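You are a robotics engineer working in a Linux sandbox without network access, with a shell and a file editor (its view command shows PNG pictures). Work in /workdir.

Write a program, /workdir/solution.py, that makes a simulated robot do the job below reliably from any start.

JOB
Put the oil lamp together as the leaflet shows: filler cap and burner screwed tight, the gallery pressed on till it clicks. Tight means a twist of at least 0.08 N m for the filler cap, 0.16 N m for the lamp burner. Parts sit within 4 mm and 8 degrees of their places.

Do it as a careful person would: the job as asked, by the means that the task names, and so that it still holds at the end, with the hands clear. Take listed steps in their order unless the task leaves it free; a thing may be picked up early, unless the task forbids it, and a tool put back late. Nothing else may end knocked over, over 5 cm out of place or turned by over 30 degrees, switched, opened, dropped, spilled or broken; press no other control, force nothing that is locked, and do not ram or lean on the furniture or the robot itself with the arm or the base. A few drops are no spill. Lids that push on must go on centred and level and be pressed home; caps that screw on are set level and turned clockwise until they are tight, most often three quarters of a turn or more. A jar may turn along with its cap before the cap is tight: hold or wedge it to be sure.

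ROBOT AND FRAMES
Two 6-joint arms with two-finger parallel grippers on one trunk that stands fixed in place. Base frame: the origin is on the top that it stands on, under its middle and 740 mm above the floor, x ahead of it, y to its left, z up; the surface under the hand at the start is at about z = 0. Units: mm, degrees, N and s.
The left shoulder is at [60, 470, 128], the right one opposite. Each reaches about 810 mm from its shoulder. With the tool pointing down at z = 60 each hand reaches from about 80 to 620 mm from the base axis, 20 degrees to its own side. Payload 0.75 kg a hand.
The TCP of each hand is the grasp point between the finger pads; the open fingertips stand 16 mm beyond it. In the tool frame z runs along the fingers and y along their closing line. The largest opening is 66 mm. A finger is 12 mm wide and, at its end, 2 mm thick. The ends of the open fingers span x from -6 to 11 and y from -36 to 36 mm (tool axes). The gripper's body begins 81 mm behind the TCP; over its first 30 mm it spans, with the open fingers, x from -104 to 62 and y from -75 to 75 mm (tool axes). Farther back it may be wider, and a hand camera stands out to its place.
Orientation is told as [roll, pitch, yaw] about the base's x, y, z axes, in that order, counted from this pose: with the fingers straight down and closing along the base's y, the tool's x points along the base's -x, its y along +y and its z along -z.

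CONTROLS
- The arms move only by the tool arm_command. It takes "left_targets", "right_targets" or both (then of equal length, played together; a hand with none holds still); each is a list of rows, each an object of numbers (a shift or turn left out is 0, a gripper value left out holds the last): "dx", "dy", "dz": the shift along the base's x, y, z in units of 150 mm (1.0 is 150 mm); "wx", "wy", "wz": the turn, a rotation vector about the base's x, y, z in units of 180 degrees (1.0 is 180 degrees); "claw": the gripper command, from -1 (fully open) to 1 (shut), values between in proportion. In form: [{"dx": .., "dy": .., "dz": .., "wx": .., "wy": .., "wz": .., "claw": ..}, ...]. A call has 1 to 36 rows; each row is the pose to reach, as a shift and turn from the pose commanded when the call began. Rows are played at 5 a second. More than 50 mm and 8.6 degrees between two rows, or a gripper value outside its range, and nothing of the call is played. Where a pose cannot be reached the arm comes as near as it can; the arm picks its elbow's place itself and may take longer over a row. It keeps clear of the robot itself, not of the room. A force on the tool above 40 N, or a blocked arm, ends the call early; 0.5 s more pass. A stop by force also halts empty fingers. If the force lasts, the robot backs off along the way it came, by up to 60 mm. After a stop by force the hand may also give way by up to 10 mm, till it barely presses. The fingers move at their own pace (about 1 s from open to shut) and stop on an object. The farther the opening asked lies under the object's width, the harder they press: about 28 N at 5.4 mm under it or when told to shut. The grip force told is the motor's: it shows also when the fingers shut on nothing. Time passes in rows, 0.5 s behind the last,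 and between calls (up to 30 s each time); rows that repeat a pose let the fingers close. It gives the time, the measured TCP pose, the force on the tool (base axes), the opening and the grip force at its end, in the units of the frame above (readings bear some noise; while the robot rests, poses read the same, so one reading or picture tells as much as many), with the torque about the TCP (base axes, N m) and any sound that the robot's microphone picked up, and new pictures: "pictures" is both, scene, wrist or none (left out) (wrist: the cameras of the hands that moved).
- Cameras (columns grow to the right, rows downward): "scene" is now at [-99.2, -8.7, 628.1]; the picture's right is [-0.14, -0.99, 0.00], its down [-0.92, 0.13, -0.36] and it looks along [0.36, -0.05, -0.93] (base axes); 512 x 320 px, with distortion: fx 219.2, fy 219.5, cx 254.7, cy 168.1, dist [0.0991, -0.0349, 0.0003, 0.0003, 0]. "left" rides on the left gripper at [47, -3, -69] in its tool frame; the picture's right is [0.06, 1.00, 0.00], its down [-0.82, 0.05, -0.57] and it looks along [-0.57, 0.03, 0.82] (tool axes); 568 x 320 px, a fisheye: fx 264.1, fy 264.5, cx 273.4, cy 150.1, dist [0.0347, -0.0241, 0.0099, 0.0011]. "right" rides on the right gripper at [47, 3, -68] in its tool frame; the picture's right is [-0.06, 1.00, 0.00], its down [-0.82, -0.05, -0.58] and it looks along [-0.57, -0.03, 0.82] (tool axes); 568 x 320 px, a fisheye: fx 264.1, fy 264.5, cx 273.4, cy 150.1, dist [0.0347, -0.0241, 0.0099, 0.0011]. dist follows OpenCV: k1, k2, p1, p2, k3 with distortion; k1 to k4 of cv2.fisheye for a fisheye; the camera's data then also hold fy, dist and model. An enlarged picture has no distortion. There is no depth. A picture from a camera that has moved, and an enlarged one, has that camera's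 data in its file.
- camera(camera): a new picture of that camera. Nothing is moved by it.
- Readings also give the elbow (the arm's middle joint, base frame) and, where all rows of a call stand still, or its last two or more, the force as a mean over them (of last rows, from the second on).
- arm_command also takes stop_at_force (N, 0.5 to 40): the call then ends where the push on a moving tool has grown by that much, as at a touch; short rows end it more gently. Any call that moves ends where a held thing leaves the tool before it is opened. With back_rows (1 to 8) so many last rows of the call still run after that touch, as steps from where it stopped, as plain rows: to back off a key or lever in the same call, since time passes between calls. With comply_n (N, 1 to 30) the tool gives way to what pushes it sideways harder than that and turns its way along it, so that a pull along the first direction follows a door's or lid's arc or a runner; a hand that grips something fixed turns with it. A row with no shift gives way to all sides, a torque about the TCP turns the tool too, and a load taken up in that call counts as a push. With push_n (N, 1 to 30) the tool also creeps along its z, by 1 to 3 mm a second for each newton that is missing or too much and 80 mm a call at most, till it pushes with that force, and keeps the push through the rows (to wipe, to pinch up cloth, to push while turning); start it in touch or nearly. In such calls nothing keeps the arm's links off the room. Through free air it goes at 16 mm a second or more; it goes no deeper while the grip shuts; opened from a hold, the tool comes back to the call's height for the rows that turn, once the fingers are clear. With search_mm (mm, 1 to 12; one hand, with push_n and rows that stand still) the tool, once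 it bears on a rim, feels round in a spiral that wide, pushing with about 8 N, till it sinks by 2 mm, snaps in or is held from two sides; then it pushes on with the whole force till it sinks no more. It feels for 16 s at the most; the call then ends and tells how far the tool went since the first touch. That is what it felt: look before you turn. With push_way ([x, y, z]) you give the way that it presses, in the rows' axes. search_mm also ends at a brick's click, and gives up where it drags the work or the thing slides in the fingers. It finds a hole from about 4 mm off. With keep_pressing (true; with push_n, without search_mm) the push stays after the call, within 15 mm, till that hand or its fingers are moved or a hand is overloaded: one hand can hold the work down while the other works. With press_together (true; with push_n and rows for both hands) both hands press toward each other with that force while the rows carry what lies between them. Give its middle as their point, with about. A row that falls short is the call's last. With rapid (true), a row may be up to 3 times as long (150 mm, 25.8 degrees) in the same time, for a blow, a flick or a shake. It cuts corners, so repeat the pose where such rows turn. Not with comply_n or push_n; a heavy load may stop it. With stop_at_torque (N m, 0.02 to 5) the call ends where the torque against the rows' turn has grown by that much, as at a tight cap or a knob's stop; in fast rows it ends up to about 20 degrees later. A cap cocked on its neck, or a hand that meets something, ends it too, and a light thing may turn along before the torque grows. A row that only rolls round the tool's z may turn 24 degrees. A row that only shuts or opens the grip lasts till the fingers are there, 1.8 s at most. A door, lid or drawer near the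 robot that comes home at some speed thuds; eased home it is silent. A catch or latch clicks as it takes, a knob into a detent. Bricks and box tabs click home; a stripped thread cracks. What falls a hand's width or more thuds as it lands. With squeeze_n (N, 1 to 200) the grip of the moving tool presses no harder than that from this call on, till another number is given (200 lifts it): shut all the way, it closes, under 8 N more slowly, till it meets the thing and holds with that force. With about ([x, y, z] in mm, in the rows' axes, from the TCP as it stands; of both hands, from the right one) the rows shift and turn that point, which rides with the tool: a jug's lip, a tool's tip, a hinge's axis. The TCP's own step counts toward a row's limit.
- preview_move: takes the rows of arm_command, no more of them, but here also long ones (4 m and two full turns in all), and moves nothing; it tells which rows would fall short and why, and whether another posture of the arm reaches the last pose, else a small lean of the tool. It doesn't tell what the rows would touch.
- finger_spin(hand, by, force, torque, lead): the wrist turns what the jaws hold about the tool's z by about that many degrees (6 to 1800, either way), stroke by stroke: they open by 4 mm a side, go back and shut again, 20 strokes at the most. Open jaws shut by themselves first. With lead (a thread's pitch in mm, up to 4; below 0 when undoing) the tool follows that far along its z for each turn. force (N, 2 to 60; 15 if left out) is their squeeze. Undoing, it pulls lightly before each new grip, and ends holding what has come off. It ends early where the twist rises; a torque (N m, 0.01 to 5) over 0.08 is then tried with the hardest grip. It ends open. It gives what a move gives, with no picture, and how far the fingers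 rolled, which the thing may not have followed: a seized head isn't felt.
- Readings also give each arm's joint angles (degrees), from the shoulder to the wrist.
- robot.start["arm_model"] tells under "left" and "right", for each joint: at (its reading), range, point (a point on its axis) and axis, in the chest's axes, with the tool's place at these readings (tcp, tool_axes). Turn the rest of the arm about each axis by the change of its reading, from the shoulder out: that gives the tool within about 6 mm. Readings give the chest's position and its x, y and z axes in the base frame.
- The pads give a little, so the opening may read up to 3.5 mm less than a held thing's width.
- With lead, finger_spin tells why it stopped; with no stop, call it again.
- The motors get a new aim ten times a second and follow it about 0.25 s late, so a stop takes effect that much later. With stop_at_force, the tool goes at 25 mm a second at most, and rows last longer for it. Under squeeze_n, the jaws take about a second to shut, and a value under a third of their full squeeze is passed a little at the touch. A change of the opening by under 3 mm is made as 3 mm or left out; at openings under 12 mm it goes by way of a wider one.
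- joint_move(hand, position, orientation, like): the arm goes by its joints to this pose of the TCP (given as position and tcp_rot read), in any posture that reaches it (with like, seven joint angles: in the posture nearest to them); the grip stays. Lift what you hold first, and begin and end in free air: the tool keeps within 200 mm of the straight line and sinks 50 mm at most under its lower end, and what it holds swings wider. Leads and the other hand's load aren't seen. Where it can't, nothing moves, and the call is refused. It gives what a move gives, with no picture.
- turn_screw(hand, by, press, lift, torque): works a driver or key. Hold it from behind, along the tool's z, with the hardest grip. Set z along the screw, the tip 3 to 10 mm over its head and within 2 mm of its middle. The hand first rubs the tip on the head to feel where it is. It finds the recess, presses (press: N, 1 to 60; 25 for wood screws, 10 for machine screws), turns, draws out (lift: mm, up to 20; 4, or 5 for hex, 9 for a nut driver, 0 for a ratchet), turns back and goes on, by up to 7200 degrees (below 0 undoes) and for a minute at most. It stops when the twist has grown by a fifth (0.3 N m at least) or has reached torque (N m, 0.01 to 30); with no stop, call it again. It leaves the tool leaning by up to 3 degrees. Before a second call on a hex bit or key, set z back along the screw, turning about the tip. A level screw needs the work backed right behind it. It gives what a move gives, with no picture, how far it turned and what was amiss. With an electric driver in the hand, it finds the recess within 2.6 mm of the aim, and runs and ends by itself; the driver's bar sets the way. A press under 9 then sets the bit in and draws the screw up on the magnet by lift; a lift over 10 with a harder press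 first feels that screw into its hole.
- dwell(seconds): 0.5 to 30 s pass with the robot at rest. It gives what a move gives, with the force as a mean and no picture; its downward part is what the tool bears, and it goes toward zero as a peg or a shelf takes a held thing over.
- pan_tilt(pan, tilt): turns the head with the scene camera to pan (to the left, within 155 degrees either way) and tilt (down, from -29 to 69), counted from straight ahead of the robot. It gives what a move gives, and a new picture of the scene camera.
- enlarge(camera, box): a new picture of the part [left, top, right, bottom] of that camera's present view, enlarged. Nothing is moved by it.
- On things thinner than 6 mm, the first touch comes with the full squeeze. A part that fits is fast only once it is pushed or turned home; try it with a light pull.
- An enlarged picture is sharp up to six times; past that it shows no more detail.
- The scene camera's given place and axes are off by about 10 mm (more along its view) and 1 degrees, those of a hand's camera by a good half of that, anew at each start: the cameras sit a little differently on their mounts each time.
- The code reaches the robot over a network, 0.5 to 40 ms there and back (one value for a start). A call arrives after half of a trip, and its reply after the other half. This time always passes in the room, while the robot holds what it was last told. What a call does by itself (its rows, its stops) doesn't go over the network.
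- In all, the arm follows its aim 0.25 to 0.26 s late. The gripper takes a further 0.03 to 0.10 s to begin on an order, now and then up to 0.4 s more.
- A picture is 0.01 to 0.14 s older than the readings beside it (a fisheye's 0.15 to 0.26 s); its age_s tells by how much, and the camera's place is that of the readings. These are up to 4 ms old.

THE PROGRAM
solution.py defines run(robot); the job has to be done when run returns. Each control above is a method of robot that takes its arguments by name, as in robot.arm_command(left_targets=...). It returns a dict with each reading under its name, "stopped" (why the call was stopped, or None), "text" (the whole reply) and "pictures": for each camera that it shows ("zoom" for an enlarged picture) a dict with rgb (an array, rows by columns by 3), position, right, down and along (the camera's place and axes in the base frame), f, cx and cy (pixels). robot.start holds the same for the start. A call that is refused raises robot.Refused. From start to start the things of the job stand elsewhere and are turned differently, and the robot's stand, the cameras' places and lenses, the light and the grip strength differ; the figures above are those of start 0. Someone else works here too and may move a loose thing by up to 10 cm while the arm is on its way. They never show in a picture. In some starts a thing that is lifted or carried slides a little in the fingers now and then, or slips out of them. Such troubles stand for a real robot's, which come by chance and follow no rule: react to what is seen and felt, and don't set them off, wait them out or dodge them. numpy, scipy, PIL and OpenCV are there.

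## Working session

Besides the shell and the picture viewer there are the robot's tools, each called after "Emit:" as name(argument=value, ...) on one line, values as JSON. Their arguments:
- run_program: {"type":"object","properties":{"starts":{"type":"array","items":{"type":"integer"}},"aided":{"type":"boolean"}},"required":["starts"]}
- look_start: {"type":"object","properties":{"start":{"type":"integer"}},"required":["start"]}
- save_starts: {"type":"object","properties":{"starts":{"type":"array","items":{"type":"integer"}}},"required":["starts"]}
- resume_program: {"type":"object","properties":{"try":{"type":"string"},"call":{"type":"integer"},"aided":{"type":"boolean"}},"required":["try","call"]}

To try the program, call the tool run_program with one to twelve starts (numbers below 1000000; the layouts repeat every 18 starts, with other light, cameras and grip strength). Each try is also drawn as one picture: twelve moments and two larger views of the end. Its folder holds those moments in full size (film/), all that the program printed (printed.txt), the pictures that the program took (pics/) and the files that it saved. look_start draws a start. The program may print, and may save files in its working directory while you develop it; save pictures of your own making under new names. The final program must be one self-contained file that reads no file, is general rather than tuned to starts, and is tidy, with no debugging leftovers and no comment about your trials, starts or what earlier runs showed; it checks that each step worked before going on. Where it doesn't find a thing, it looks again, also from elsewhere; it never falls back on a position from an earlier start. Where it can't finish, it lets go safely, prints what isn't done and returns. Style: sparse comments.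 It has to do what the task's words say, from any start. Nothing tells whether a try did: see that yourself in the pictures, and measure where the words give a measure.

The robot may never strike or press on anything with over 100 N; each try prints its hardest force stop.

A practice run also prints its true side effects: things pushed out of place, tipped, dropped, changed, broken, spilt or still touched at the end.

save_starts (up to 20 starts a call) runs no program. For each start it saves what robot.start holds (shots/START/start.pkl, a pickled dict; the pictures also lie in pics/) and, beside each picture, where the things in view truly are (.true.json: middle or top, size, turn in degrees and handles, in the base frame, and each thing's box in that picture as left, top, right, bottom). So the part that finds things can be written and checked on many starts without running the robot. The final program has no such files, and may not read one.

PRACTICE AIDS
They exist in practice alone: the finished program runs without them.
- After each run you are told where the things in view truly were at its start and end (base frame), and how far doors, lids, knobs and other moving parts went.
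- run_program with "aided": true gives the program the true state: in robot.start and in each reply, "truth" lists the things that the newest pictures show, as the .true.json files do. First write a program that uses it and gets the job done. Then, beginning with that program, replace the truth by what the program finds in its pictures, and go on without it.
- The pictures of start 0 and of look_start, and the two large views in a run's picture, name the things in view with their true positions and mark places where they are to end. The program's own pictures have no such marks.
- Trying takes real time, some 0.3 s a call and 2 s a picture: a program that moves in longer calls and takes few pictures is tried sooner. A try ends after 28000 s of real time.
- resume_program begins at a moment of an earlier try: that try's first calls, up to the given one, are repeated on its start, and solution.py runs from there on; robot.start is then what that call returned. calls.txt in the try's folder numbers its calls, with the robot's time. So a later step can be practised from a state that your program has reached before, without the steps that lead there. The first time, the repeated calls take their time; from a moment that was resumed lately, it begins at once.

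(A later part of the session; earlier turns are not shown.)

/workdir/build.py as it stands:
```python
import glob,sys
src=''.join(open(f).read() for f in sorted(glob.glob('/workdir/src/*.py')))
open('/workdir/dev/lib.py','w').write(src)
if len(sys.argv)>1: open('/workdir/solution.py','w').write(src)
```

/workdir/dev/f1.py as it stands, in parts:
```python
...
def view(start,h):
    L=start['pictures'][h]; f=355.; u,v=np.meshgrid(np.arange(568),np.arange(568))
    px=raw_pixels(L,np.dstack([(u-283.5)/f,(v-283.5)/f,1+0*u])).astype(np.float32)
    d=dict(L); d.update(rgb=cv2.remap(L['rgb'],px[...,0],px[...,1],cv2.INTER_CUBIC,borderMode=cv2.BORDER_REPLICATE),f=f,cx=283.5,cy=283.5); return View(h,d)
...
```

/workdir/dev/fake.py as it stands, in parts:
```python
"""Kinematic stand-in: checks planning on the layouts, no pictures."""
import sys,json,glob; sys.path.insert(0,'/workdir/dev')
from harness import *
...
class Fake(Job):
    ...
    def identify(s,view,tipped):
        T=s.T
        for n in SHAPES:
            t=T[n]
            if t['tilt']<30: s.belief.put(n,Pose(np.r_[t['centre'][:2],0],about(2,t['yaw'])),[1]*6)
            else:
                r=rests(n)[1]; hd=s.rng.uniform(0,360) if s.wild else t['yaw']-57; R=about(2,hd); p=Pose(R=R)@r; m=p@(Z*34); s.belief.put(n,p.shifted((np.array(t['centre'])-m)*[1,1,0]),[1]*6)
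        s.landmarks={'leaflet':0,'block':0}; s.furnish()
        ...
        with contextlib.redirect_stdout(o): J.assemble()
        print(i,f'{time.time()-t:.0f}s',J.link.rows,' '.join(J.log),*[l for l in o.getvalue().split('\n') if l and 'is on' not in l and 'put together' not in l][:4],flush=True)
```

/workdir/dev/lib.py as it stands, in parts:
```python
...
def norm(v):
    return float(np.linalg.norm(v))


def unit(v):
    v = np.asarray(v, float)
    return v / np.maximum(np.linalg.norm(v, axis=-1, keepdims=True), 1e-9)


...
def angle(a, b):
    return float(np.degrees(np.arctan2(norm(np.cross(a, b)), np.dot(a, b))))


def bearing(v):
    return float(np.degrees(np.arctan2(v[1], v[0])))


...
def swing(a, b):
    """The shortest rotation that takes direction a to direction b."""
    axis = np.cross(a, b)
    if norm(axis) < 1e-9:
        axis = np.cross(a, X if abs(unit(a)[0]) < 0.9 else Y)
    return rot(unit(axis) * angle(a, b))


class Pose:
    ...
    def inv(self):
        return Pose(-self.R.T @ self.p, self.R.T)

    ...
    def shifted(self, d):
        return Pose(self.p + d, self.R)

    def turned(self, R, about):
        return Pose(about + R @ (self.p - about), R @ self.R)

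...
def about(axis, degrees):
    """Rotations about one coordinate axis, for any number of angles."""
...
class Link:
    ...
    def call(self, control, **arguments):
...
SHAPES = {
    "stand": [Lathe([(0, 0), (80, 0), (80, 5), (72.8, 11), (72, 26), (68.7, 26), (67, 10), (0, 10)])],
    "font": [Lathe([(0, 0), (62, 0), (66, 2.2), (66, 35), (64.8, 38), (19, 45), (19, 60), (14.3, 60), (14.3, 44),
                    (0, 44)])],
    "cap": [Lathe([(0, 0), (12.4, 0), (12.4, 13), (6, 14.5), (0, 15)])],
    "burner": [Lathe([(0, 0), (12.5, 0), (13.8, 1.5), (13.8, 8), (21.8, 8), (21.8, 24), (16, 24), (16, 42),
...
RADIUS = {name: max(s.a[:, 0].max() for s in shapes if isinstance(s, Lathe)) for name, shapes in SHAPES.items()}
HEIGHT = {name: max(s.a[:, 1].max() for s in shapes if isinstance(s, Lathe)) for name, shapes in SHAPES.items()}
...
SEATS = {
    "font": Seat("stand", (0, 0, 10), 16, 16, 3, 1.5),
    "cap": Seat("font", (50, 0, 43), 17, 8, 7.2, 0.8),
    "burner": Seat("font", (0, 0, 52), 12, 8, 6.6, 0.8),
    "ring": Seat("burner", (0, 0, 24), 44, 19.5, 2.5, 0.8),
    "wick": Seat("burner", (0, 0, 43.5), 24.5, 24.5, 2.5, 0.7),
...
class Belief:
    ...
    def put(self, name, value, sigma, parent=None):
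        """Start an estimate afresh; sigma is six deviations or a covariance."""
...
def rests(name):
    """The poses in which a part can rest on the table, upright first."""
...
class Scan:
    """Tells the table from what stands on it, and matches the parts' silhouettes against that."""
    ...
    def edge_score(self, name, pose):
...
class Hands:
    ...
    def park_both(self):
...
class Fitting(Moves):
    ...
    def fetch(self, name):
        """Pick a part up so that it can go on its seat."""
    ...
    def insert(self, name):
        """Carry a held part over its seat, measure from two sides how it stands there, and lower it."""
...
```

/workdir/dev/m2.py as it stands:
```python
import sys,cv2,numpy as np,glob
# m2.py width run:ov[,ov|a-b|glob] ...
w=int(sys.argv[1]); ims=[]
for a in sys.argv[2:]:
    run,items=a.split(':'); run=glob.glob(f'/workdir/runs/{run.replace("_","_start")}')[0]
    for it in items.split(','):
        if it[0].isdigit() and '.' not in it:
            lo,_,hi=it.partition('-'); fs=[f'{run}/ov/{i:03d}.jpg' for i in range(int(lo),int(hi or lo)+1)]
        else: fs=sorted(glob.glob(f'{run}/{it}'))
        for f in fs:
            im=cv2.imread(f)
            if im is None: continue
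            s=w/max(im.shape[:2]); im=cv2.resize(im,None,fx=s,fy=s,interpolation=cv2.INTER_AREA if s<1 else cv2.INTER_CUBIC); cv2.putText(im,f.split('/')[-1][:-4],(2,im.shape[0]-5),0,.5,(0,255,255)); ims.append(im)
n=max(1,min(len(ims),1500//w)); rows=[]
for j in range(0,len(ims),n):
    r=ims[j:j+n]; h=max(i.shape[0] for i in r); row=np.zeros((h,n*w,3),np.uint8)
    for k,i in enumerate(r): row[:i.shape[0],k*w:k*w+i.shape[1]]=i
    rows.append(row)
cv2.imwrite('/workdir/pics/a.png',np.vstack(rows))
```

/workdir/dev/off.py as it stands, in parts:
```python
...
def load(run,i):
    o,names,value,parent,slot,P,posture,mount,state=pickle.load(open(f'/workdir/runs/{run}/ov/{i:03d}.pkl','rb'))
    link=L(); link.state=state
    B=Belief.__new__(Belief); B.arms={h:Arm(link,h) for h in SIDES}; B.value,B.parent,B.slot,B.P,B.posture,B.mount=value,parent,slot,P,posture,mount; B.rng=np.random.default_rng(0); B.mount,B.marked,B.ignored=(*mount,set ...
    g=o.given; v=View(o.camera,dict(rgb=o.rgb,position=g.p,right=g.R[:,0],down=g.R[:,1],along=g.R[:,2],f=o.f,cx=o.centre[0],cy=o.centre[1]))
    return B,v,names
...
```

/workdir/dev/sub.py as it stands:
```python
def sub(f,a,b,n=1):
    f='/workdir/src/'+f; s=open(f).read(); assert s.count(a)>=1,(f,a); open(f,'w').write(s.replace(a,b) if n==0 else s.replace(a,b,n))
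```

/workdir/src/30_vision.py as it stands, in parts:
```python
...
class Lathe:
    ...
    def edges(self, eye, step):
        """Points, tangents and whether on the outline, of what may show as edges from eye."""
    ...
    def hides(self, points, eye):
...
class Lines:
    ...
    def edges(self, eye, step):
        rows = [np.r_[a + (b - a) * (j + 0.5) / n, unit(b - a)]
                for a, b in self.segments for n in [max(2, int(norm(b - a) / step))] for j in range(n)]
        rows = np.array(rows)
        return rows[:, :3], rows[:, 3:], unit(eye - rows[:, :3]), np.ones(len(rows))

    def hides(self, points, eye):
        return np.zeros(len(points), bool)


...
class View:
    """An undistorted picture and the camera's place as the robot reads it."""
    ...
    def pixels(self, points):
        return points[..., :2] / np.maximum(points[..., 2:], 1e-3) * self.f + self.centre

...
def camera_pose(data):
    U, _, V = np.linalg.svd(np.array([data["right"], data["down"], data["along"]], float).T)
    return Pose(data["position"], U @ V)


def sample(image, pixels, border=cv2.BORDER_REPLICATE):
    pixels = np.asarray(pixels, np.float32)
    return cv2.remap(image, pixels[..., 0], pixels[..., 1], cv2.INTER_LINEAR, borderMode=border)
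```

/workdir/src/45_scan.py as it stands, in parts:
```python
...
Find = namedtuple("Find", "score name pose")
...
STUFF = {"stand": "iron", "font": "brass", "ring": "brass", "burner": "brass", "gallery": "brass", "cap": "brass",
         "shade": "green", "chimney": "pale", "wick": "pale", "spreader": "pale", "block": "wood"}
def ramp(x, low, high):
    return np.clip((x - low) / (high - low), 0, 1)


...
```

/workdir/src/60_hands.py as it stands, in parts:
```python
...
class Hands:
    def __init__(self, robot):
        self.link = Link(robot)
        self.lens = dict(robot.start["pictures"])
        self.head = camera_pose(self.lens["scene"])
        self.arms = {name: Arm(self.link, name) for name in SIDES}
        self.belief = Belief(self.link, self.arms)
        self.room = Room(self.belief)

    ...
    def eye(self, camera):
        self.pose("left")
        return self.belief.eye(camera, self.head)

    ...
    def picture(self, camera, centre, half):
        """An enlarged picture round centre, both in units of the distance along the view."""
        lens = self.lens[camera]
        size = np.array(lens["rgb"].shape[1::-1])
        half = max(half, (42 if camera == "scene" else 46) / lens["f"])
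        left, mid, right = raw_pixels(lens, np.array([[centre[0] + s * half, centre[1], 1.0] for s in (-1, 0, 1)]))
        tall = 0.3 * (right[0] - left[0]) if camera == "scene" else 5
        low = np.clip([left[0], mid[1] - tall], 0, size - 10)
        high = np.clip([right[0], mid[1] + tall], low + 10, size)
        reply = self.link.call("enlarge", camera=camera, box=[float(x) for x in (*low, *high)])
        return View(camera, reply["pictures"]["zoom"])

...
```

```bash
cd /workdir && cat src/45_scan.py src/30_vision.py
```

```text
# ---------------------------------------------------------------- finding things on the table

Find = namedtuple("Find", "score name pose")
BLOCK = [Lathe([(3, 0), (22.6, 0), (22.6, 20), (3, 20)])]
STUFF = {"stand": "iron", "font": "brass", "ring": "brass", "burner": "brass", "gallery": "brass", "cap": "brass",
         "shade": "green", "chimney": "pale", "wick": "pale", "spreader": "pale", "block": "wood"}


def ramp(x, low, high):
    return np.clip((x - low) / (high - low), 0, 1)


def on_level(eye, rays, height):
    """Where a camera's rays come down to this height."""
    rays = rays @ eye.R.T
    return eye.p + rays * (height - eye.p[2]) / np.minimum(rays[..., 2:], -0.1)


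def stitch(tiles, f=640.0):
    """One picture from several enlargements of the same view."""
    low = np.min([-t.centre / t.f for t in tiles], 0)
    size = ((np.max([(t.size - 1 - t.centre) / t.f for t in tiles], 0) - low) * f).astype(int)
    rgb = np.zeros((size[1], size[0], 3), np.uint8)
    for t in tiles:
        M = np.c_[np.eye(2) * f / t.f, -low * f - t.centre * f / t.f]
        cv2.warpAffine(t.rgb, M, tuple(size), rgb, borderMode=cv2.BORDER_TRANSPARENT)
    given = tiles[0].given
    return View(tiles[0].camera, dict(zip(("right", "down", "along"), given.R.T), rgb=rgb, position=given.p,
                                      f=f, cx=-low[0] * f, cy=-low[1] * f))


def rests(name):
    """The poses in which a part can rest on the table, upright first."""
    profile = np.vstack([shape.a for shape in SHAPES[name]])
    rim = cv2.convexHull(np.vstack([profile, profile * [-1, 1]]).astype(np.float32))[:, 0].astype(float)
    poses = [Pose()]
    for a, b in zip(rim, np.roll(rim, -1, 0)):
        out = unit([b[1] - a[1], a[0] - b[0]])
        tilt = np.degrees(np.arctan2(out[0], -out[1]))
        balance = (np.array([0, 0.45 * HEIGHT[name]]) - a) @ unit(b - a)
        reversible = name == "wick" and abs(tilt) > 150
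        if out[0] > -1e-6 and abs(tilt) > 45 and norm(b - a) > 10 and -2 < balance < norm(b - a) + 2 and not reversible:
            poses.append(Pose(Z * (out @ a), about(1, abs(tilt))))
    return poses


class Scan:
    """Tells the table from what stands on it, and matches the parts' silhouettes against that."""

    def __init__(self, view, eye):
        self.view, self.eye = view, eye
        logs = np.log(cv2.GaussianBlur(view.rgb.astype(np.float32), (0, 0), 0.9) + 8)
        colour = logs @ np.float32([[1 / 3, 1, -1], [1 / 3, 0, 2], [1 / 3, -1, -1]])
        coarse = colour[::8, ::8]
        ground = self.ground(np.dstack(np.meshgrid(*(np.arange(n)[::8] for n in view.size))))
        bare = (np.abs(ground[..., :2] - [200, 0]) < [350, 400]).all(2) & (coarse[..., 0] > 4.0)
        usual = np.median(coarse[bare] if bare.any() else coarse.reshape(-1, 3), 0)
        for _ in range(2):
            like = (np.abs(coarse - usual) < [0.6, 0.08, 0.07]).all(2, keepdims=True).astype(np.float32)
            sums = cv2.GaussianBlur(np.dstack([(coarse - usual) * like, like]), (0, 0), view.f / 90)
            usual = usual + sums[..., :3] / (sums[..., 3:] + 0.02)
        light, warm, green = np.moveaxis(colour - cv2.resize(usual, tuple(view.size)), 2, 0)
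        self.table = ramp(abs(warm), 0.11, 0.05) * ramp(abs(green), 0.14, 0.08) * ramp(light, -1.1, -0.8)
        self.paper = (light > 0.2) & (warm < -0.03)
        self.stuff = {"brass": ramp(warm, 0.2, 0.45) * ramp(green, 0.2, 0.3),
                      "wood": ramp(warm, 0.1, 0.2) * ramp(green, 0.42, 0.3) * ramp(light, -0.9, -0.6),
                      "green": ramp(warm, 0, -0.2) * ramp(green, 0.3, 0.6),
                      "iron": ramp(warm, -0.05, -0.15) * ramp(green, 0.3, 0.2) * ramp(light, -0.4, -0.6),
                      "pale": ramp(abs(warm + 0.23), 0.18, 0.12) * ramp(green, 0.25, 0.15) * ramp(light, -0.7, -0.45)}

    def ground(self, pixels, height=0.0):
        return on_level(self.eye, self.view.rays(pixels), height)

    def pixels(self, points):
        return self.view.pixels(self.eye.inv @ points)

    def silhouette(self, name, pose, border):
        """A part's mask and the pixel of its top left corner."""
        circle = np.array([heading(a) for a in range(0, 361, 18)])
        rings = [self.pixels(pose @ (s.a[:, :1, None] * circle + s.a[:, 1:, None] * Z)) for s in SHAPES.get(name, BLOCK)]
        quads = np.concatenate([np.stack([a[:, :-1], a[:, 1:], b[:, 1:], b[:, :-1]], 2).reshape(-1, 4, 2)
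                                for a in rings for b in [np.roll(a, -1, 0)]]).clip(-400, self.view.size + 400)
        corner = quads.min((0, 1)).astype(int) - border
        mask = np.zeros((quads.max((0, 1)).astype(int) + border + 2 - corner)[::-1], np.uint8)
        for quad in np.round((quads - corner) * 8).astype(np.int32):
            cv2.fillConvexPoly(mask, quad, 1, shift=3)
        return mask, corner

    @staticmethod
    def patch(image, corner, shape):
        """A cut from a map, with zeros where it reaches past the picture."""
        return cv2.warpAffine(image, np.c_[np.eye(2), -corner], tuple(shape[::-1]), flags=cv2.INTER_NEAREST)

    def match(self, name, pose, reach):
        """Slide a silhouette by up to reach pixels to where it has its stuff inside and table round it."""
        mask, corner = self.silhouette(name, pose, 7)
        core = cv2.erode(mask, np.ones((2, 2), np.uint8))
        band = cv2.dilate(mask, np.ones((11, 11), np.uint8)) - cv2.dilate(mask, np.ones((3, 3), np.uint8))
        stuff, table = (self.patch(m, corner - reach, np.add(mask.shape, 2 * reach))
                        for m in (self.stuff[STUFF[name]], self.table))
        share, inside, outside = (
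            cv2.matchTemplate(image, np.float32(weights / max(weights.sum(), 1)), cv2.TM_CCORR)
            for image, weights in ((stuff, core), (table, core), (0.4 + 0.6 * table - 0.4 * stuff, band)))
        _, score, _, at = cv2.minMaxLoc((outside - inside) * ramp(share, 0.1, 0.45))
        middle = pose @ (Z * HEIGHT.get(name, 20) / 2)
        moved = self.ground(self.pixels(middle) + at - reach, middle[2])
        return Find(score, name, pose.shifted(moved - middle))

    def edge_score(self, name, pose):
        if name not in SHAPES:
            return 0.8
        eye = pose.inv @ self.eye.p
        P, T, out, _ = (np.concatenate(x) for x in zip(*[s.edges(eye, RADIUS[name] / 6) for s in SHAPES[name]]))
        seen = ~np.any([s.hides(P + 0.2 * out, eye) for s in SHAPES[name]], 0)
        u = self.pixels(pose @ P[seen])
        t = unit(self.pixels(pose @ (P + 0.1 * T)[seen]) - u)
        shifts = np.mgrid[-2:3, -2:3].reshape(2, -1).T[:, None]
        return float(self.view.alignment(u + shifts, t[:, ::-1] * [1, -1], 0.7).mean(1).max())

    def top_misfit(self, name, pose):
        """The wick and the spreader look alike, but only the wick has a dark bore."""
        if name not in ("wick", "spreader"):
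            return 0.0
        top = pose @ (Z * HEIGHT[name]) if pose.axis[2] > 0 else pose.p
        solid = float(sample(self.stuff["pale"], self.pixels(top) + np.mgrid[-1:2, -1:2].T).mean())
        return 0.6 * (solid if name == "wick" else 1 - solid)

    def seeds(self, name):
        """Pixels at which a patch of the part's stuff and size stands out from the table."""
        size = max(2.0, 0.25 * min(RADIUS.get(name, 23), 50) * self.view.f / max(self.eye.p[2], 80))
        stuff, table = (cv2.resize(m, None, fx=0.5, fy=0.5, interpolation=cv2.INTER_AREA)
                        for m in (self.stuff[STUFF[name]], self.table))
        peaks = cv2.GaussianBlur(stuff, (0, 0), 1.3 * size) * cv2.GaussianBlur(table, (0, 0), 3.5 * size) ** 2
        at = np.argwhere((peaks == cv2.dilate(peaks, np.ones((int(size) * 4 + 1,) * 2))) & (peaks > 0.02))
        at = 2.0 * at[np.argsort(-peaks[tuple(at.T)]), ::-1]
        return at[(np.abs(self.ground(at)[:, :2] - [280, 0]) < [520, 560]).all(1)][:12]

    def candidates(self, name, tipped):
        def spun(pose, yaw):
            return pose.turned(about(2, yaw), pose @ (Z * HEIGHT.get(name, 20) / 2))

        found = []
        for seed in self.seeds(name):
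            for rest in rests(name) if tipped else [Pose()]:
                middle, lying = rest @ (Z * HEIGHT.get(name, 20) / 2), abs(rest.axis[2]) < 0.99
                spot = self.ground(seed, middle[2])
                reach = int(0.7 * max(RADIUS.get(name, 23), middle[2]) * self.view.f / norm(spot - self.eye.p)) + 6
                find = max((self.match(name, spun(rest.shifted(spot - middle), yaw), reach)
                            for yaw in (range(0, 360, 20) if lying else [0])), key=lambda f: f.score)
                if find.score > 0.3:
                    for _ in range(2):
                        find = self.match(name, find.pose, reach // 3)
                    find = max((self.match(name, spun(find.pose, yaw), 5)
                                for yaw in (range(-12, 13, 4) if lying else [0])), key=lambda f: f.score)
                    detail = self.edge_score(name, find.pose) - (0 if lying else self.top_misfit(name, find.pose))
                    unusual, faint = rest.axis[2] < 0.99 and name != "burner", name == "chimney"
                    found.append(find._replace(score=find.score + detail - 0.15 * unusual + 0.25 * faint))
        return found

    def explain(self, name, pose):
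        """Take a known thing out of the maps."""
        mask, corner = self.silhouette(name, pose, 4)
        self.blank(self.patch(cv2.dilate(mask, np.ones((3, 3), np.uint8)), -corner, self.table.shape) > 0)

    def blank(self, where):
        self.table[where] = 0.5
        for stuff in self.stuff.values():
            stuff[where] = 0

    def find(self, names, tipped=()):
        """Poses for as many of these things as can be told apart; the sure ones are settled first."""
        found = {}
        for least in (1.7, 1.0):
            pool = [find for name in names if name not in found for find in self.candidates(name, name in tipped)]
            for find in sorted(pool, key=lambda f: -f.score):
                if find.name not in found and find.score > least and self.match(find.name, find.pose, 0).score > 0.3:
                    found[find.name] = find
                    self.explain(find.name, find.pose)
        return found

    def bare_share(self, name, pose):
        """How much of a part's silhouette shows bare table."""
        mask, corner = self.silhouette(name, pose, 2)
        core = cv2.erode(mask, np.ones((3, 3), np.uint8))
        return float((self.patch(self.table, corner, mask.shape) * core).sum() / max(core.sum(), 1))

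    def leaflet(self):
        """Pixels along the leaflet's foot, if it shows; it is taken out of the maps."""
        rows, columns = np.nonzero(self.paper)
        ahead = np.zeros(self.paper.shape, np.uint8)
        ahead[rows, columns] = (np.abs(self.ground(np.c_[columns, rows])[:, :2] - [900, 250]) < [650, 600]).all(1)
        ahead = cv2.morphologyEx(ahead, cv2.MORPH_CLOSE, np.ones((5, 5), np.uint8))
        blobs = cv2.findContours(ahead, cv2.RETR_EXTERNAL, cv2.CHAIN_APPROX_NONE)[0]
        sheet = np.zeros_like(ahead)
        cv2.drawContours(sheet, sorted(blobs, key=cv2.contourArea)[-1:], -1, 1, -1)
        sheet = cv2.morphologyEx(sheet, cv2.MORPH_OPEN, np.ones((45, 45), np.uint8))
        columns = np.flatnonzero(sheet.any(0))
        if len(columns) < 100:
            return None
        rows = len(sheet) - sheet[::-1, columns].argmax(0)
        self.blank(cv2.dilate(sheet, np.ones((5, 5), np.uint8)) > 0)
        return np.c_[columns, rows][rows > np.percentile(rows, 75) - 20]


# ---------------------------------------------------------------- shapes and pictures

class Lathe:
    """A solid of revolution, from its (radius, height) profile."""

    def __init__(self, profile, at=(0, 0, 0), glass=False):
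        self.a = np.array(profile, float)
        self.b = np.roll(self.a, -1, 0)
        along = unit(self.b - self.a)
        self.n = np.c_[along[:, 1], -along[:, 0]]
        self.crease = (self.n * np.roll(self.n, 1, 0)).sum(1) < 0.82
        self.at, self.glass = np.array(at, float), glass

    def edges(self, eye, step):
        """Points, tangents and whether on the outline, of what may show as edges from eye."""
        eye = eye - self.at
        rho, facing = max(np.hypot(*eye[:2]), 1e-6), np.arctan2(eye[1], eye[0])
        found = []
        for i, (r, z) in enumerate(self.a):
            n = self.n[i]
            if r > 0 and not (self.glass and n[0] < 0 and z < self.a[:, 1].max()):
                count = int(np.clip(2 * np.pi * r / step, 16, 110))
                phi = (np.arange(count) + 0.37 * i) * 2 * np.pi / count
                one, two = [m[0] * (rho * np.cos(phi - facing) - r) + m[1] * (eye[2] - z) > 0
                            for m in (self.n[i - 1], n)]
                keep = (one != two) | (self.crease[i] & (one | self.glass))
                out = unit(n + self.n[i - 1])
                found += [(r, z, p, 0, 0, 1, *out, o) for p, o in zip(phi[keep], (one != two)[keep])]
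            cos = (r - n[1] * (eye[2] - z) / n[0]) / rho if n[0] > 0.05 else 1
            if abs(cos) < 1:
                d = self.b[i] - self.a[i]
                count = int(norm(d) / step + 0.6)
                found += [(*(self.a[i] + d * (j + 0.5) / count), facing + sign * np.arccos(cos), *unit(d), 0, *n, 1)
                          for j in range(count) for sign in (1, -1)]
        r, z, phi, dr, dz, round_, nr, nz, outline = np.array(found).T[:, :, None]
        radial, level = np.c_[np.cos(phi), np.sin(phi), 0 * phi], np.c_[-np.sin(phi), np.cos(phi), 0 * phi]
        return self.at + r * radial + z * Z, dr * radial + dz * Z + round_ * level, nr * radial + nz * Z, outline[:, 0]

    def hides(self, points, eye):
        if self.glass:
            return np.zeros(len(points), bool)
        P, D = points - self.at, unit(eye - points)
        nr, nz = self.n.T
        u, v = (self.n * self.a).sum(1) - nz * P[:, 2:], -nz * D[:, 2:]
        A = nr ** 2 * (D[:, :2] ** 2).sum(1)[:, None] - v * v
        B = nr ** 2 * (P[:, :2] * D[:, :2]).sum(1)[:, None] - u * v
        C = nr ** 2 * (P[:, :2] ** 2).sum(1)[:, None] - u * u
        A = np.where(np.abs(A) < 1e-12, 1e-12, A)
        root = np.sqrt(np.maximum(B * B - A * C, 0))
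        d = self.b - self.a
        hidden = np.zeros(len(P), bool)
        for t in ((root - B) / A, (-root - B) / A):
            Q = P[:, None] + t[..., None] * D[:, None]
            r, z = np.hypot(Q[..., 0], Q[..., 1]) - self.a[:, 0], Q[..., 2] - self.a[:, 1]
            f = (r * d[:, 0] + z * d[:, 1]) / (d * d).sum(1)
            hidden |= ((t > 1.0) & (t < norm(eye - self.at) + 100) & (f >= 0) & (f <= 1)
                       & (np.abs(r * nr + z * nz) < 0.05)).any(1)
        return hidden


class Lines:
    """Straight edges."""

    def __init__(self, *segments):
        self.segments = np.array(segments, float)

    def edges(self, eye, step):
        rows = [np.r_[a + (b - a) * (j + 0.5) / n, unit(b - a)]
                for a, b in self.segments for n in [max(2, int(norm(b - a) / step))] for j in range(n)]
        rows = np.array(rows)
        return rows[:, :3], rows[:, 3:], unit(eye - rows[:, :3]), np.ones(len(rows))

    def hides(self, points, eye):
        return np.zeros(len(points), bool)


def finger_edges(opening):
    outline = [((7.8, 0, 14.5), (-0.9, 0, 14.5)), ((-1.7, 0, 13), (-10, 0, -35)), ((9.3, 0, -25), (15, 0, -45))]
    return Lines(*[[(x, side * (opening / 2 + y), z) for x, y, z in ends] for ends in outline for side in (1, -1)])


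def behind_fingers(points, eye, opening):
    """Whether a finger stands between eye and points, all in the tool's frame."""
    hidden = np.zeros(len(points), bool)
    for side in (1, -1):
        normals = np.array([[0, 0, 1], [1, 0, 0.3], [-1, 0, 0.18], [0, -side, 0], [0, side, 0.36], [0, 0, -1]])
        limits = np.array([15.5, 13.8, 5.0, 0.3 - opening / 2, opening / 2 + 8.5, 85])
        start, rate = points @ normals.T - limits, (eye - points) @ normals.T
        t = -start / np.where(np.abs(rate) < 1e-9, 1e-9, rate)
        hidden |= np.where(rate < 0, t, 0).max(1) < np.where(rate >= 0, t, 1).min(1)
    return hidden


class View:
    """An undistorted picture and the camera's place as the robot reads it."""

    def __init__(self, camera, data):
        self.camera, self.rgb = camera, np.ascontiguousarray(data["rgb"])
        self.given = camera_pose(data)
        self.f, self.centre = data["f"], np.array([data["cx"], data["cy"]])
        self.size = np.array(self.rgb.shape[1::-1])
        smooth = cv2.GaussianBlur(self.rgb.astype(np.float32), (0, 0), 0.8)
        self.tint = smooth / (smooth.mean(2, keepdims=True) + 15)
        self.layers = np.dstack([np.sqrt(smooth.mean(2) + 10) * 22, (self.tint[..., 0] - self.tint[..., 2]) * 130,
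                                 (self.tint[..., 1] * 2 - self.tint[..., 0] - self.tint[..., 2]) * 70])
        self._grain, self._blurred = None, {}

    def pixels(self, points):
        return points[..., :2] / np.maximum(points[..., 2:], 1e-3) * self.f + self.centre

    def rays(self, pixels):
        pixels = np.asarray(pixels, float)
        return np.concatenate([(pixels - self.centre) / self.f, np.ones(pixels.shape[:-1] + (1,))], -1)

    def inside(self, pixels, border=3):
        return ((pixels > border) & (pixels < self.size - 1 - border)).all(-1)

    def edges_across(self, pixels, normals, reach):
        """Offsets and strengths of the clearest edges along each normal."""
        d = np.arange(-reach - 1, reach + 1.01, 0.5)
        line = pixels[:, None] + d[:, None] * normals[:, None]
        sideways = np.c_[-normals[:, 1], normals[:, 0]][:, None]
        values = sum(sample(self.layers, line + s * sideways) for s in (-1.5, 0, 1.5)) / 3
        g = np.linalg.norm(values[:, 2:] - values[:, :-2], axis=2)
        low, mid, high = g[:, :-2], g[:, 1:-1], g[:, 2:]
        offset = d[2:-2] + 0.25 * (low - high) / np.minimum(low - 2 * mid + high, -1e-6)
        peak = np.where((mid >= low) & (mid > high), mid, 0)
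        best = np.argsort(-peak, 1)[:, :6]
        peak, offset = np.take_along_axis(peak, best, 1), np.take_along_axis(offset, best, 1)
        return np.where(peak > 0, offset, 0), peak ** 2 / (peak ** 2 + 16)

    def grain(self, blur):
        """Direction of the edges near each pixel, as a vector of twice their angle."""
        if self._grain is None:
            gx, gy = (cv2.Sobel(self.layers, -1, i, 1 - i) / 8 for i in (1, 0))
            xx, xy, yy = gx * gx, gx * gy, gy * gy
            self._grain = 0
            for part in (slice(0, 1), slice(1, 3)):
                a, b, c = (m[..., part].sum(2) for m in (xx, xy, yy))
                self._grain = self._grain + np.dstack([a - c, 2 * b]) / (a + c + 20)[..., None]
        if blur not in self._blurred:
            self._blurred = {blur: cv2.GaussianBlur(self._grain, (0, 0), blur)}
        return self._blurred[blur]

    def alignment(self, pixels, normals, blur):
        """How well the picture's edges at these pixels lie across these normals, from -1 to 1."""
        x, y = np.moveaxis(normals, -1, 0)
        return (sample(self.grain(blur), pixels, cv2.BORDER_CONSTANT) * np.stack([x * x - y * y, 2 * x * y], -1)).sum(-1)


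def camera_pose(data):
    U, _, V = np.linalg.svd(np.array([data["right"], data["down"], data["along"]], float).T)
    return Pose(data["position"], U @ V)


def sample(image, pixels, border=cv2.BORDER_REPLICATE):
    pixels = np.asarray(pixels, np.float32)
    return cv2.remap(image, pixels[..., 0], pixels[..., 1], cv2.INTER_LINEAR, borderMode=border)
```

```bash
cd /workdir && cat > dev/t9.py <<'EOF'
import sys; sys.path.insert(0,'/workdir/dev')
from fake import *
name=sys.argv[1]; xy=np.array(eval(sys.argv[2]),float)
print([round(angle(r.axis,Z)) for r in rests(name)])
for ri,r in enumerate(rests(name)[1:]):
  for hd in range(0,360,45):
    J=Fake(10,np.random.default_rng(hd)); J.identify(None,None); J.park_both()
    for n in ('font','cap','burner','ring','wick'):
        if n!=name: J.belief.put(n,Pose(SEATS[n].at),[.3]*6,SEATS[n].on)
    p=Pose(R=about(2,hd))@r; m=p@(Z*HEIGHT[name]/2); J.belief.put(name,p.shifted(np.r_[xy-m[:2],0]),[1]*6)
    t=time.time()
    try: J.fetch(name); e='ok'
    except Trouble as x: e=x
    print(round(angle(r.axis,Z)),hd,J.log,e,f'{time.time()-t:.0f}s')
EOF
python3 dev/t9.py spreader 178,90; python3 dev/m2.py 370 '046_136:pics/78[0-9]*.png,pics/8*.png'
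```

```text
[0, 180, 80]
180 0 [] no way to take the spreader 13s
180 45 [] no way to take the spreader 12s
180 90 [] no way to take the spreader 12s
180 135 [] no way to take the spreader 10s
180 180 [] no way to take the spreader 10s
180 225 [] no way to take the spreader 11s
180 270 [] no way to take the spreader 14s
180 315 [] no way to take the spreader 13s
80 0 ['spr:L80', 'spr:L54'] ok 3s
80 45 ['spr:L54'] ok 0s
80 90 ['spr:L54'] ok 0s
80 135 ['spr:L54'] ok 0s
80 180 ['spr:L54'] ok 1s
80 225 ['spr:L54'] ok 1s
80 270 ['spr:L70'] ok 0s
80 315 ['spr:L80', 'spr:R54'] ok 3s
```

View /workdir/pics/a.png

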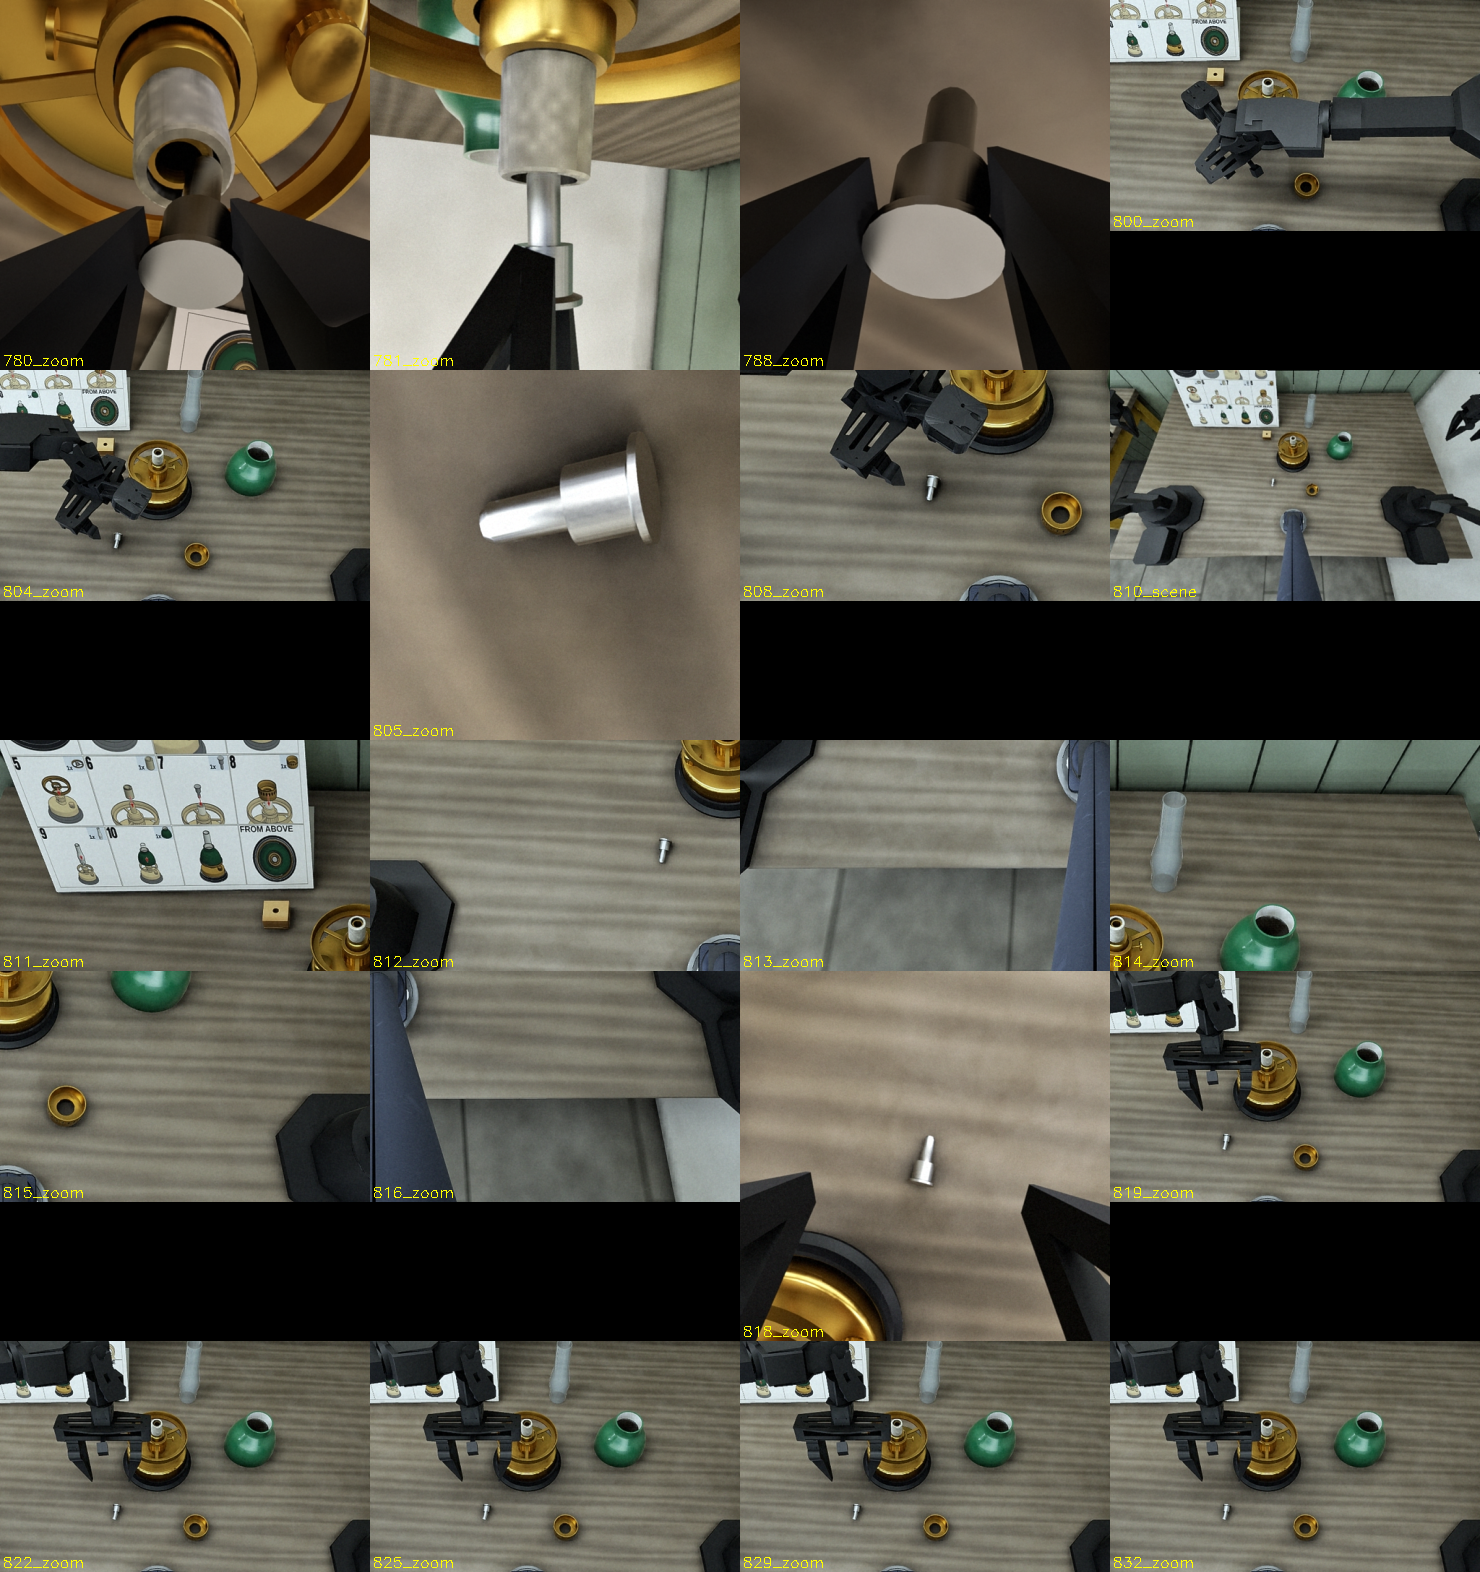

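```bash
cd /workdir/dev && cat > /tmp/e3.py <<'EOF'
import sys; sys.path.insert(0,'/workdir/dev')
from sub import sub
sub('45_scan.py','''    given = tiles[0].given
    return View(tiles[0].camera, dict(zip(("right", "down", "along"), given.R.T), rgb=rgb, position=given.p,
                                      f=f, cx=-low[0] * f, cy=-low[1] * f))
''','''    return View(tiles[0].camera, rgb, tiles[0].given, f, -low * f)


def visible_edges(name, eye, step):
    """Points and tangents of the edges that a lone part shows, in its own frame."""
    P, T, out, _ = (np.concatenate(x) for x in zip(*[shape.edges(eye, step) for shape in SHAPES[name]]))
    seen = ~np.any([shape.hides(P + 0.2 * out, eye) for shape in SHAPES[name]], 0)
    return P[seen], T[seen]
''')
sub('45_scan.py','''        eye = pose.inv @ self.eye.p
        P, T, out, _ = (np.concatenate(x) for x in zip(*[s.edges(eye, RADIUS[name] / 6) for s in SHAPES[name]]))
        seen = ~np.any([s.hides(P + 0.2 * out, eye) for s in SHAPES[name]], 0)
        u = self.pixels(pose @ P[seen])
        t = unit(self.pixels(pose @ (P + 0.1 * T)[seen]) - u)
''','''        P, T = visible_edges(name, pose.inv @ self.eye.p, RADIUS[name] / 6)
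        u = self.pixels(pose @ P)
        t = unit(self.pixels(pose @ (P + 0.1 * T)) - u)
''')
sub('45_scan.py','''    def explain(self, name, pose):''','''    def lookalikes(self, name, point, span, known):
        """Poses round a point, at any height and tilt, in which a part's outline follows edges not yet known."""
        middle, size, far = Z * HEIGHT[name] / 2, np.hypot(RADIUS[name], HEIGHT[name] / 2), norm(point - self.eye.p)
        frame = self.eye.turned(swing(self.eye.axis, point - self.eye.p), self.eye.p)
        f, half, pad = 21 * far / size, int(21 * span / size), 36
        grid = np.mgrid[-half - pad:half + pad + 1, -half - pad:half + pad + 1].T
        at = self.pixels(frame @ np.dstack([grid, np.full(grid.shape[:2], f)]))
        coarse = max(0.3, 0.4 * self.view.f / f)
        fresh = ramp(cv2.GaussianBlur(self.stuff[STUFF[name]], (0, 0), 2 + 3 * coarse), 0.02, 0.15)
        for pixel in self.pixels(known).astype(int):
            cv2.circle(fresh, tuple(pixel.tolist()), 2, 0, -1)
        small = View(None, sample(cv2.GaussianBlur(self.view.rgb, (0, 0), coarse), at), frame, f, np.zeros(2))
        grain = small.grain(0.6) * sample(cv2.GaussianBlur(fresh, (0, 0), coarse), at, cv2.BORDER_CONSTANT)[..., None]
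        found = []
        for depth, tilt in product(far + np.linspace(-1, 1, 5) * min(span / 2, 45), range(0, 181, 9)):
            pose = Pose(Z * depth, about(1, tilt)) @ Pose(-middle)
            P, T = visible_edges(name, pose.inv.p, size / 14)
            u, ahead = (f * (Q[:, 0] + 1j * Q[:, 1]) / Q[:, 2] for Q in (pose @ P, pose @ (P + 0.1 * T)))
            across = -np.exp(2j * np.angle(ahead - u))
            for spin in np.linspace(0, 360, int(40 * np.sin(np.radians(tilt))) + 1, endpoint=False):
                turn, stamp = np.exp(1j * np.radians(spin)), np.zeros((2 * pad + 1,) * 2, np.complex64)
                rows, columns = (np.round(part(u * turn)).astype(int).clip(-pad, pad) + pad for part in (np.imag, np.real))
                np.add.at(stamp, (rows, columns), across * turn ** 2 / len(u) ** 0.8)
                _, score, _, best = cv2.minMaxLoc(cv2.matchTemplate(grain, np.dstack([stamp.real, stamp.imag]), cv2.TM_CCORR))
                ray = np.r_[np.subtract(best, half), f]
                found.append(Find(score, name, frame @ Pose(R=swing(Z, ray) @ about(2, spin)) @ pose))
        poses = []
        for find in sorted(found, key=lambda f: -f.score)[:400]:
            if all(angle(find.pose.axis, other.axis) > 20 or norm(np.cross(
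                    find.pose @ middle - other @ middle, frame.axis)) > size / 2 for other in poses):
                poses.append(find.pose)
        return poses[:8]

    def explain(self, name, pose):''')
sub('30_vision.py','''    def __init__(self, camera, data):
        self.camera, self.rgb = camera, np.ascontiguousarray(data["rgb"])
        self.given = camera_pose(data)
        self.f, self.centre = data["f"], np.array([data["cx"], data["cy"]])
''','''    def __init__(self, camera, rgb, given, f, centre):
        self.camera, self.rgb, self.given = camera, np.ascontiguousarray(rgb), given
        self.f, self.centre = f, centre
''')
sub('60_hands.py','''        reply = self.link.call("enlarge", camera=camera, box=[float(x) for x in (*low, *high)])
        return View(camera, reply["pictures"]["zoom"])''','''        zoom = self.link.call("enlarge", camera=camera, box=[float(x) for x in (*low, *high)])["pictures"]["zoom"]
        return View(camera, zoom["rgb"], camera_pose(zoom), zoom["f"], np.array([zoom["cx"], zoom["cy"]]))''')
EOF
python3 /tmp/e3.py; cd /workdir; python3 build.py; cat runs/046_start130/pics/13[0-9]_zoom.json 2>/dev/null | head -c 500; ls runs/046_start130/pics | grep png | tail -18 | tr '\n' ' '; cat dev/off.py
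```

```text
{"position": [-129.2, -53.2, 628.1], "right": [-0.8653, -0.5012, 0.0], "down": [-0.467, 0.8063, -0.3631], "along": [0.182, -0.3142, -0.9318], "f": 650.9, "cx": 498.8, "cy": 482.0, "age_s": 0.111}{"position": [-129.2, -53.2, 628.1], "right": [-0.8653, -0.5012, 0.0], "down": [-0.467, 0.8063, -0.3631], "along": [0.182, -0.3142, -0.9318], "f": 655.8, "cx": 498.7, "cy": 192.6, "age_s": 0.108}{"position": [-129.2, -53.2, 628.1], "right": [-0.8654, -0.5012, 0.0], "down": [-0.467, 0.8063, -0.3631], "alo130_scene.png 131_zoom.png 132_zoom.png 133_zoom.png 134_zoom.png 135_zoom.png 136_zoom.png 137_scene.png 139_zoom.png 142_zoom.png 144_zoom.png 145_zoom.png 149_zoom.png 152_zoom.png 155_zoom.png 159_zoom.png 162_zoom.png 165_zoom.png import sys; sys.path.insert(0,'/workdir/dev')
from harness import *
class L: pass
def load(run,i):
    o,names,value,parent,slot,P,posture,mount,state=pickle.load(open(f'/workdir/runs/{run}/ov/{i:03d}.pkl','rb'))
    link=L(); link.state=state
    B=Belief.__new__(Belief); B.arms={h:Arm(link,h) for h in SIDES}; B.value,B.parent,B.slot,B.P,B.posture,B.mount=value,parent,slot,P,posture,mount; B.rng=np.random.default_rng(0); B.mount,B.marked,B.ignored=(*mount,set())[:3] if isinstance(mount,tuple) else (mount,{'font'},set())
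    g=o.given; v=View(o.camera,dict(rgb=o.rgb,position=g.p,right=g.R[:,0],down=g.R[:,1],along=g.R[:,2],f=o.f,cx=o.centre[0],cy=o.centre[1]))
    return B,v,names
def tri(rays):
    A=sum(np.eye(3)-np.outer(d,d) for o,d in rays); b=sum((np.eye(3)-np.outer(d,d))@o for o,d in rays); p=np.linalg.solve(A,b)
    return p,[round(norm(np.cross(p-o,d)),2) for o,d in rays]
def ck(path,Base):
    c=make(Base); s=c.__new__(c); d,n,T=pickle.load(open('/workdir/runs/'+path,'rb')); s.__dict__.update(d); return s
```

```bash
cd /workdir && sed -i 's/g=o.given; v=View(o.camera,dict(.*$/v=View(o.camera,o.rgb,o.given,o.f,o.centre)/' dev/off.py && cat > dev/t10.py <<'EOF'
import sys,json; sys.path.insert(0,'/workdir/dev')
from harness import *
def pic(run,n):
    d=json.load(open(f'/workdir/runs/{run}/pics/{n}_zoom.json')); rgb=cv2.imread(f'/workdir/runs/{run}/pics/{n}_zoom.png')[...,::-1]
    return View('left',rgb,camera_pose(d),d['f'],np.array([d['cx'],d['cy']]))
ims=[]
for run,n,name,pt,span in (('046_start130',142,'font',(280,80,50),100),('046_start130',144,'font',(280,80,50),100),('046_start136',818,'spreader',(190,80,30),100),('046_start136',818,'spreader',(180,88,10),40),('046_start136',805,'spreader',(180,88,10),30)):
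    v=pic(run,n); s=Scan(v,v.given); t=time.time(); P=s.lookalikes(name,np.array(pt,float),span,np.zeros((0,3))); print(run,n,f'{time.time()-t:.1f}s')
    im=v.rgb.copy()
    for k,p in list(enumerate(P))[::-1]:
        if k<3:
            print('  ',p@(Z*HEIGHT[name]/2),round(angle(p.axis,Z)),round(bearing(p.axis)),round(s.edge_score(name,p),2))
            for u in s.pixels(p@visible_edges(name,p.inv@s.eye.p,RADIUS[name]/12)[0]).astype(int): cv2.circle(im,tuple(u.tolist()),1,((255,0,255),(0,255,255),(0,255,0))[k],-1)
    ims.append(cv2.resize(im,(500,500)))
ims+=[ims[0]*0]
cv2.imwrite('/workdir/pics/a.png',np.vstack([np.hstack(ims[:3]),np.hstack(ims[3:])])[...,::-1])
EOF
python3 dev/t10.py
```

```text
046_start130 142 7.5s
   [283.3 111.3  45.8] 167 68 1.06
   [276.9 107.   45.5] 167 -153 1.19
   [287.1 108.3  46.6] 154 -3 1.1
046_start130 144 7.6s
   [279.5  98.5  50.5] 136 -7 0.58
   [273.6 103.4  50.9] 14 153 0.87
   [283.  101.5  28.1] 161 14 1.07
046_start136 818 21.5s
   [171.7  83.2 -15.4] 136 -5 0.54
   [180.6  81.7 -15.4] 19 124 0.59
   [176.   83.5 -15.4] 171 -8 0.58
046_start136 818 8.9s
   [170.8  83.8 -10. ] 137 -4 0.51
   [179.8  81.6 -10.1] 19 123 0.59
   [175.8  83.2 -10.1] 171 -8 0.57
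046_start136 805 7.9s
   [184.2  85.5   2.2] 11 118 0.22
   [183.2  82.7  -4.7] 39 91 0.28
   [174.9  87.9   2.8] 86 -13 0.22
```

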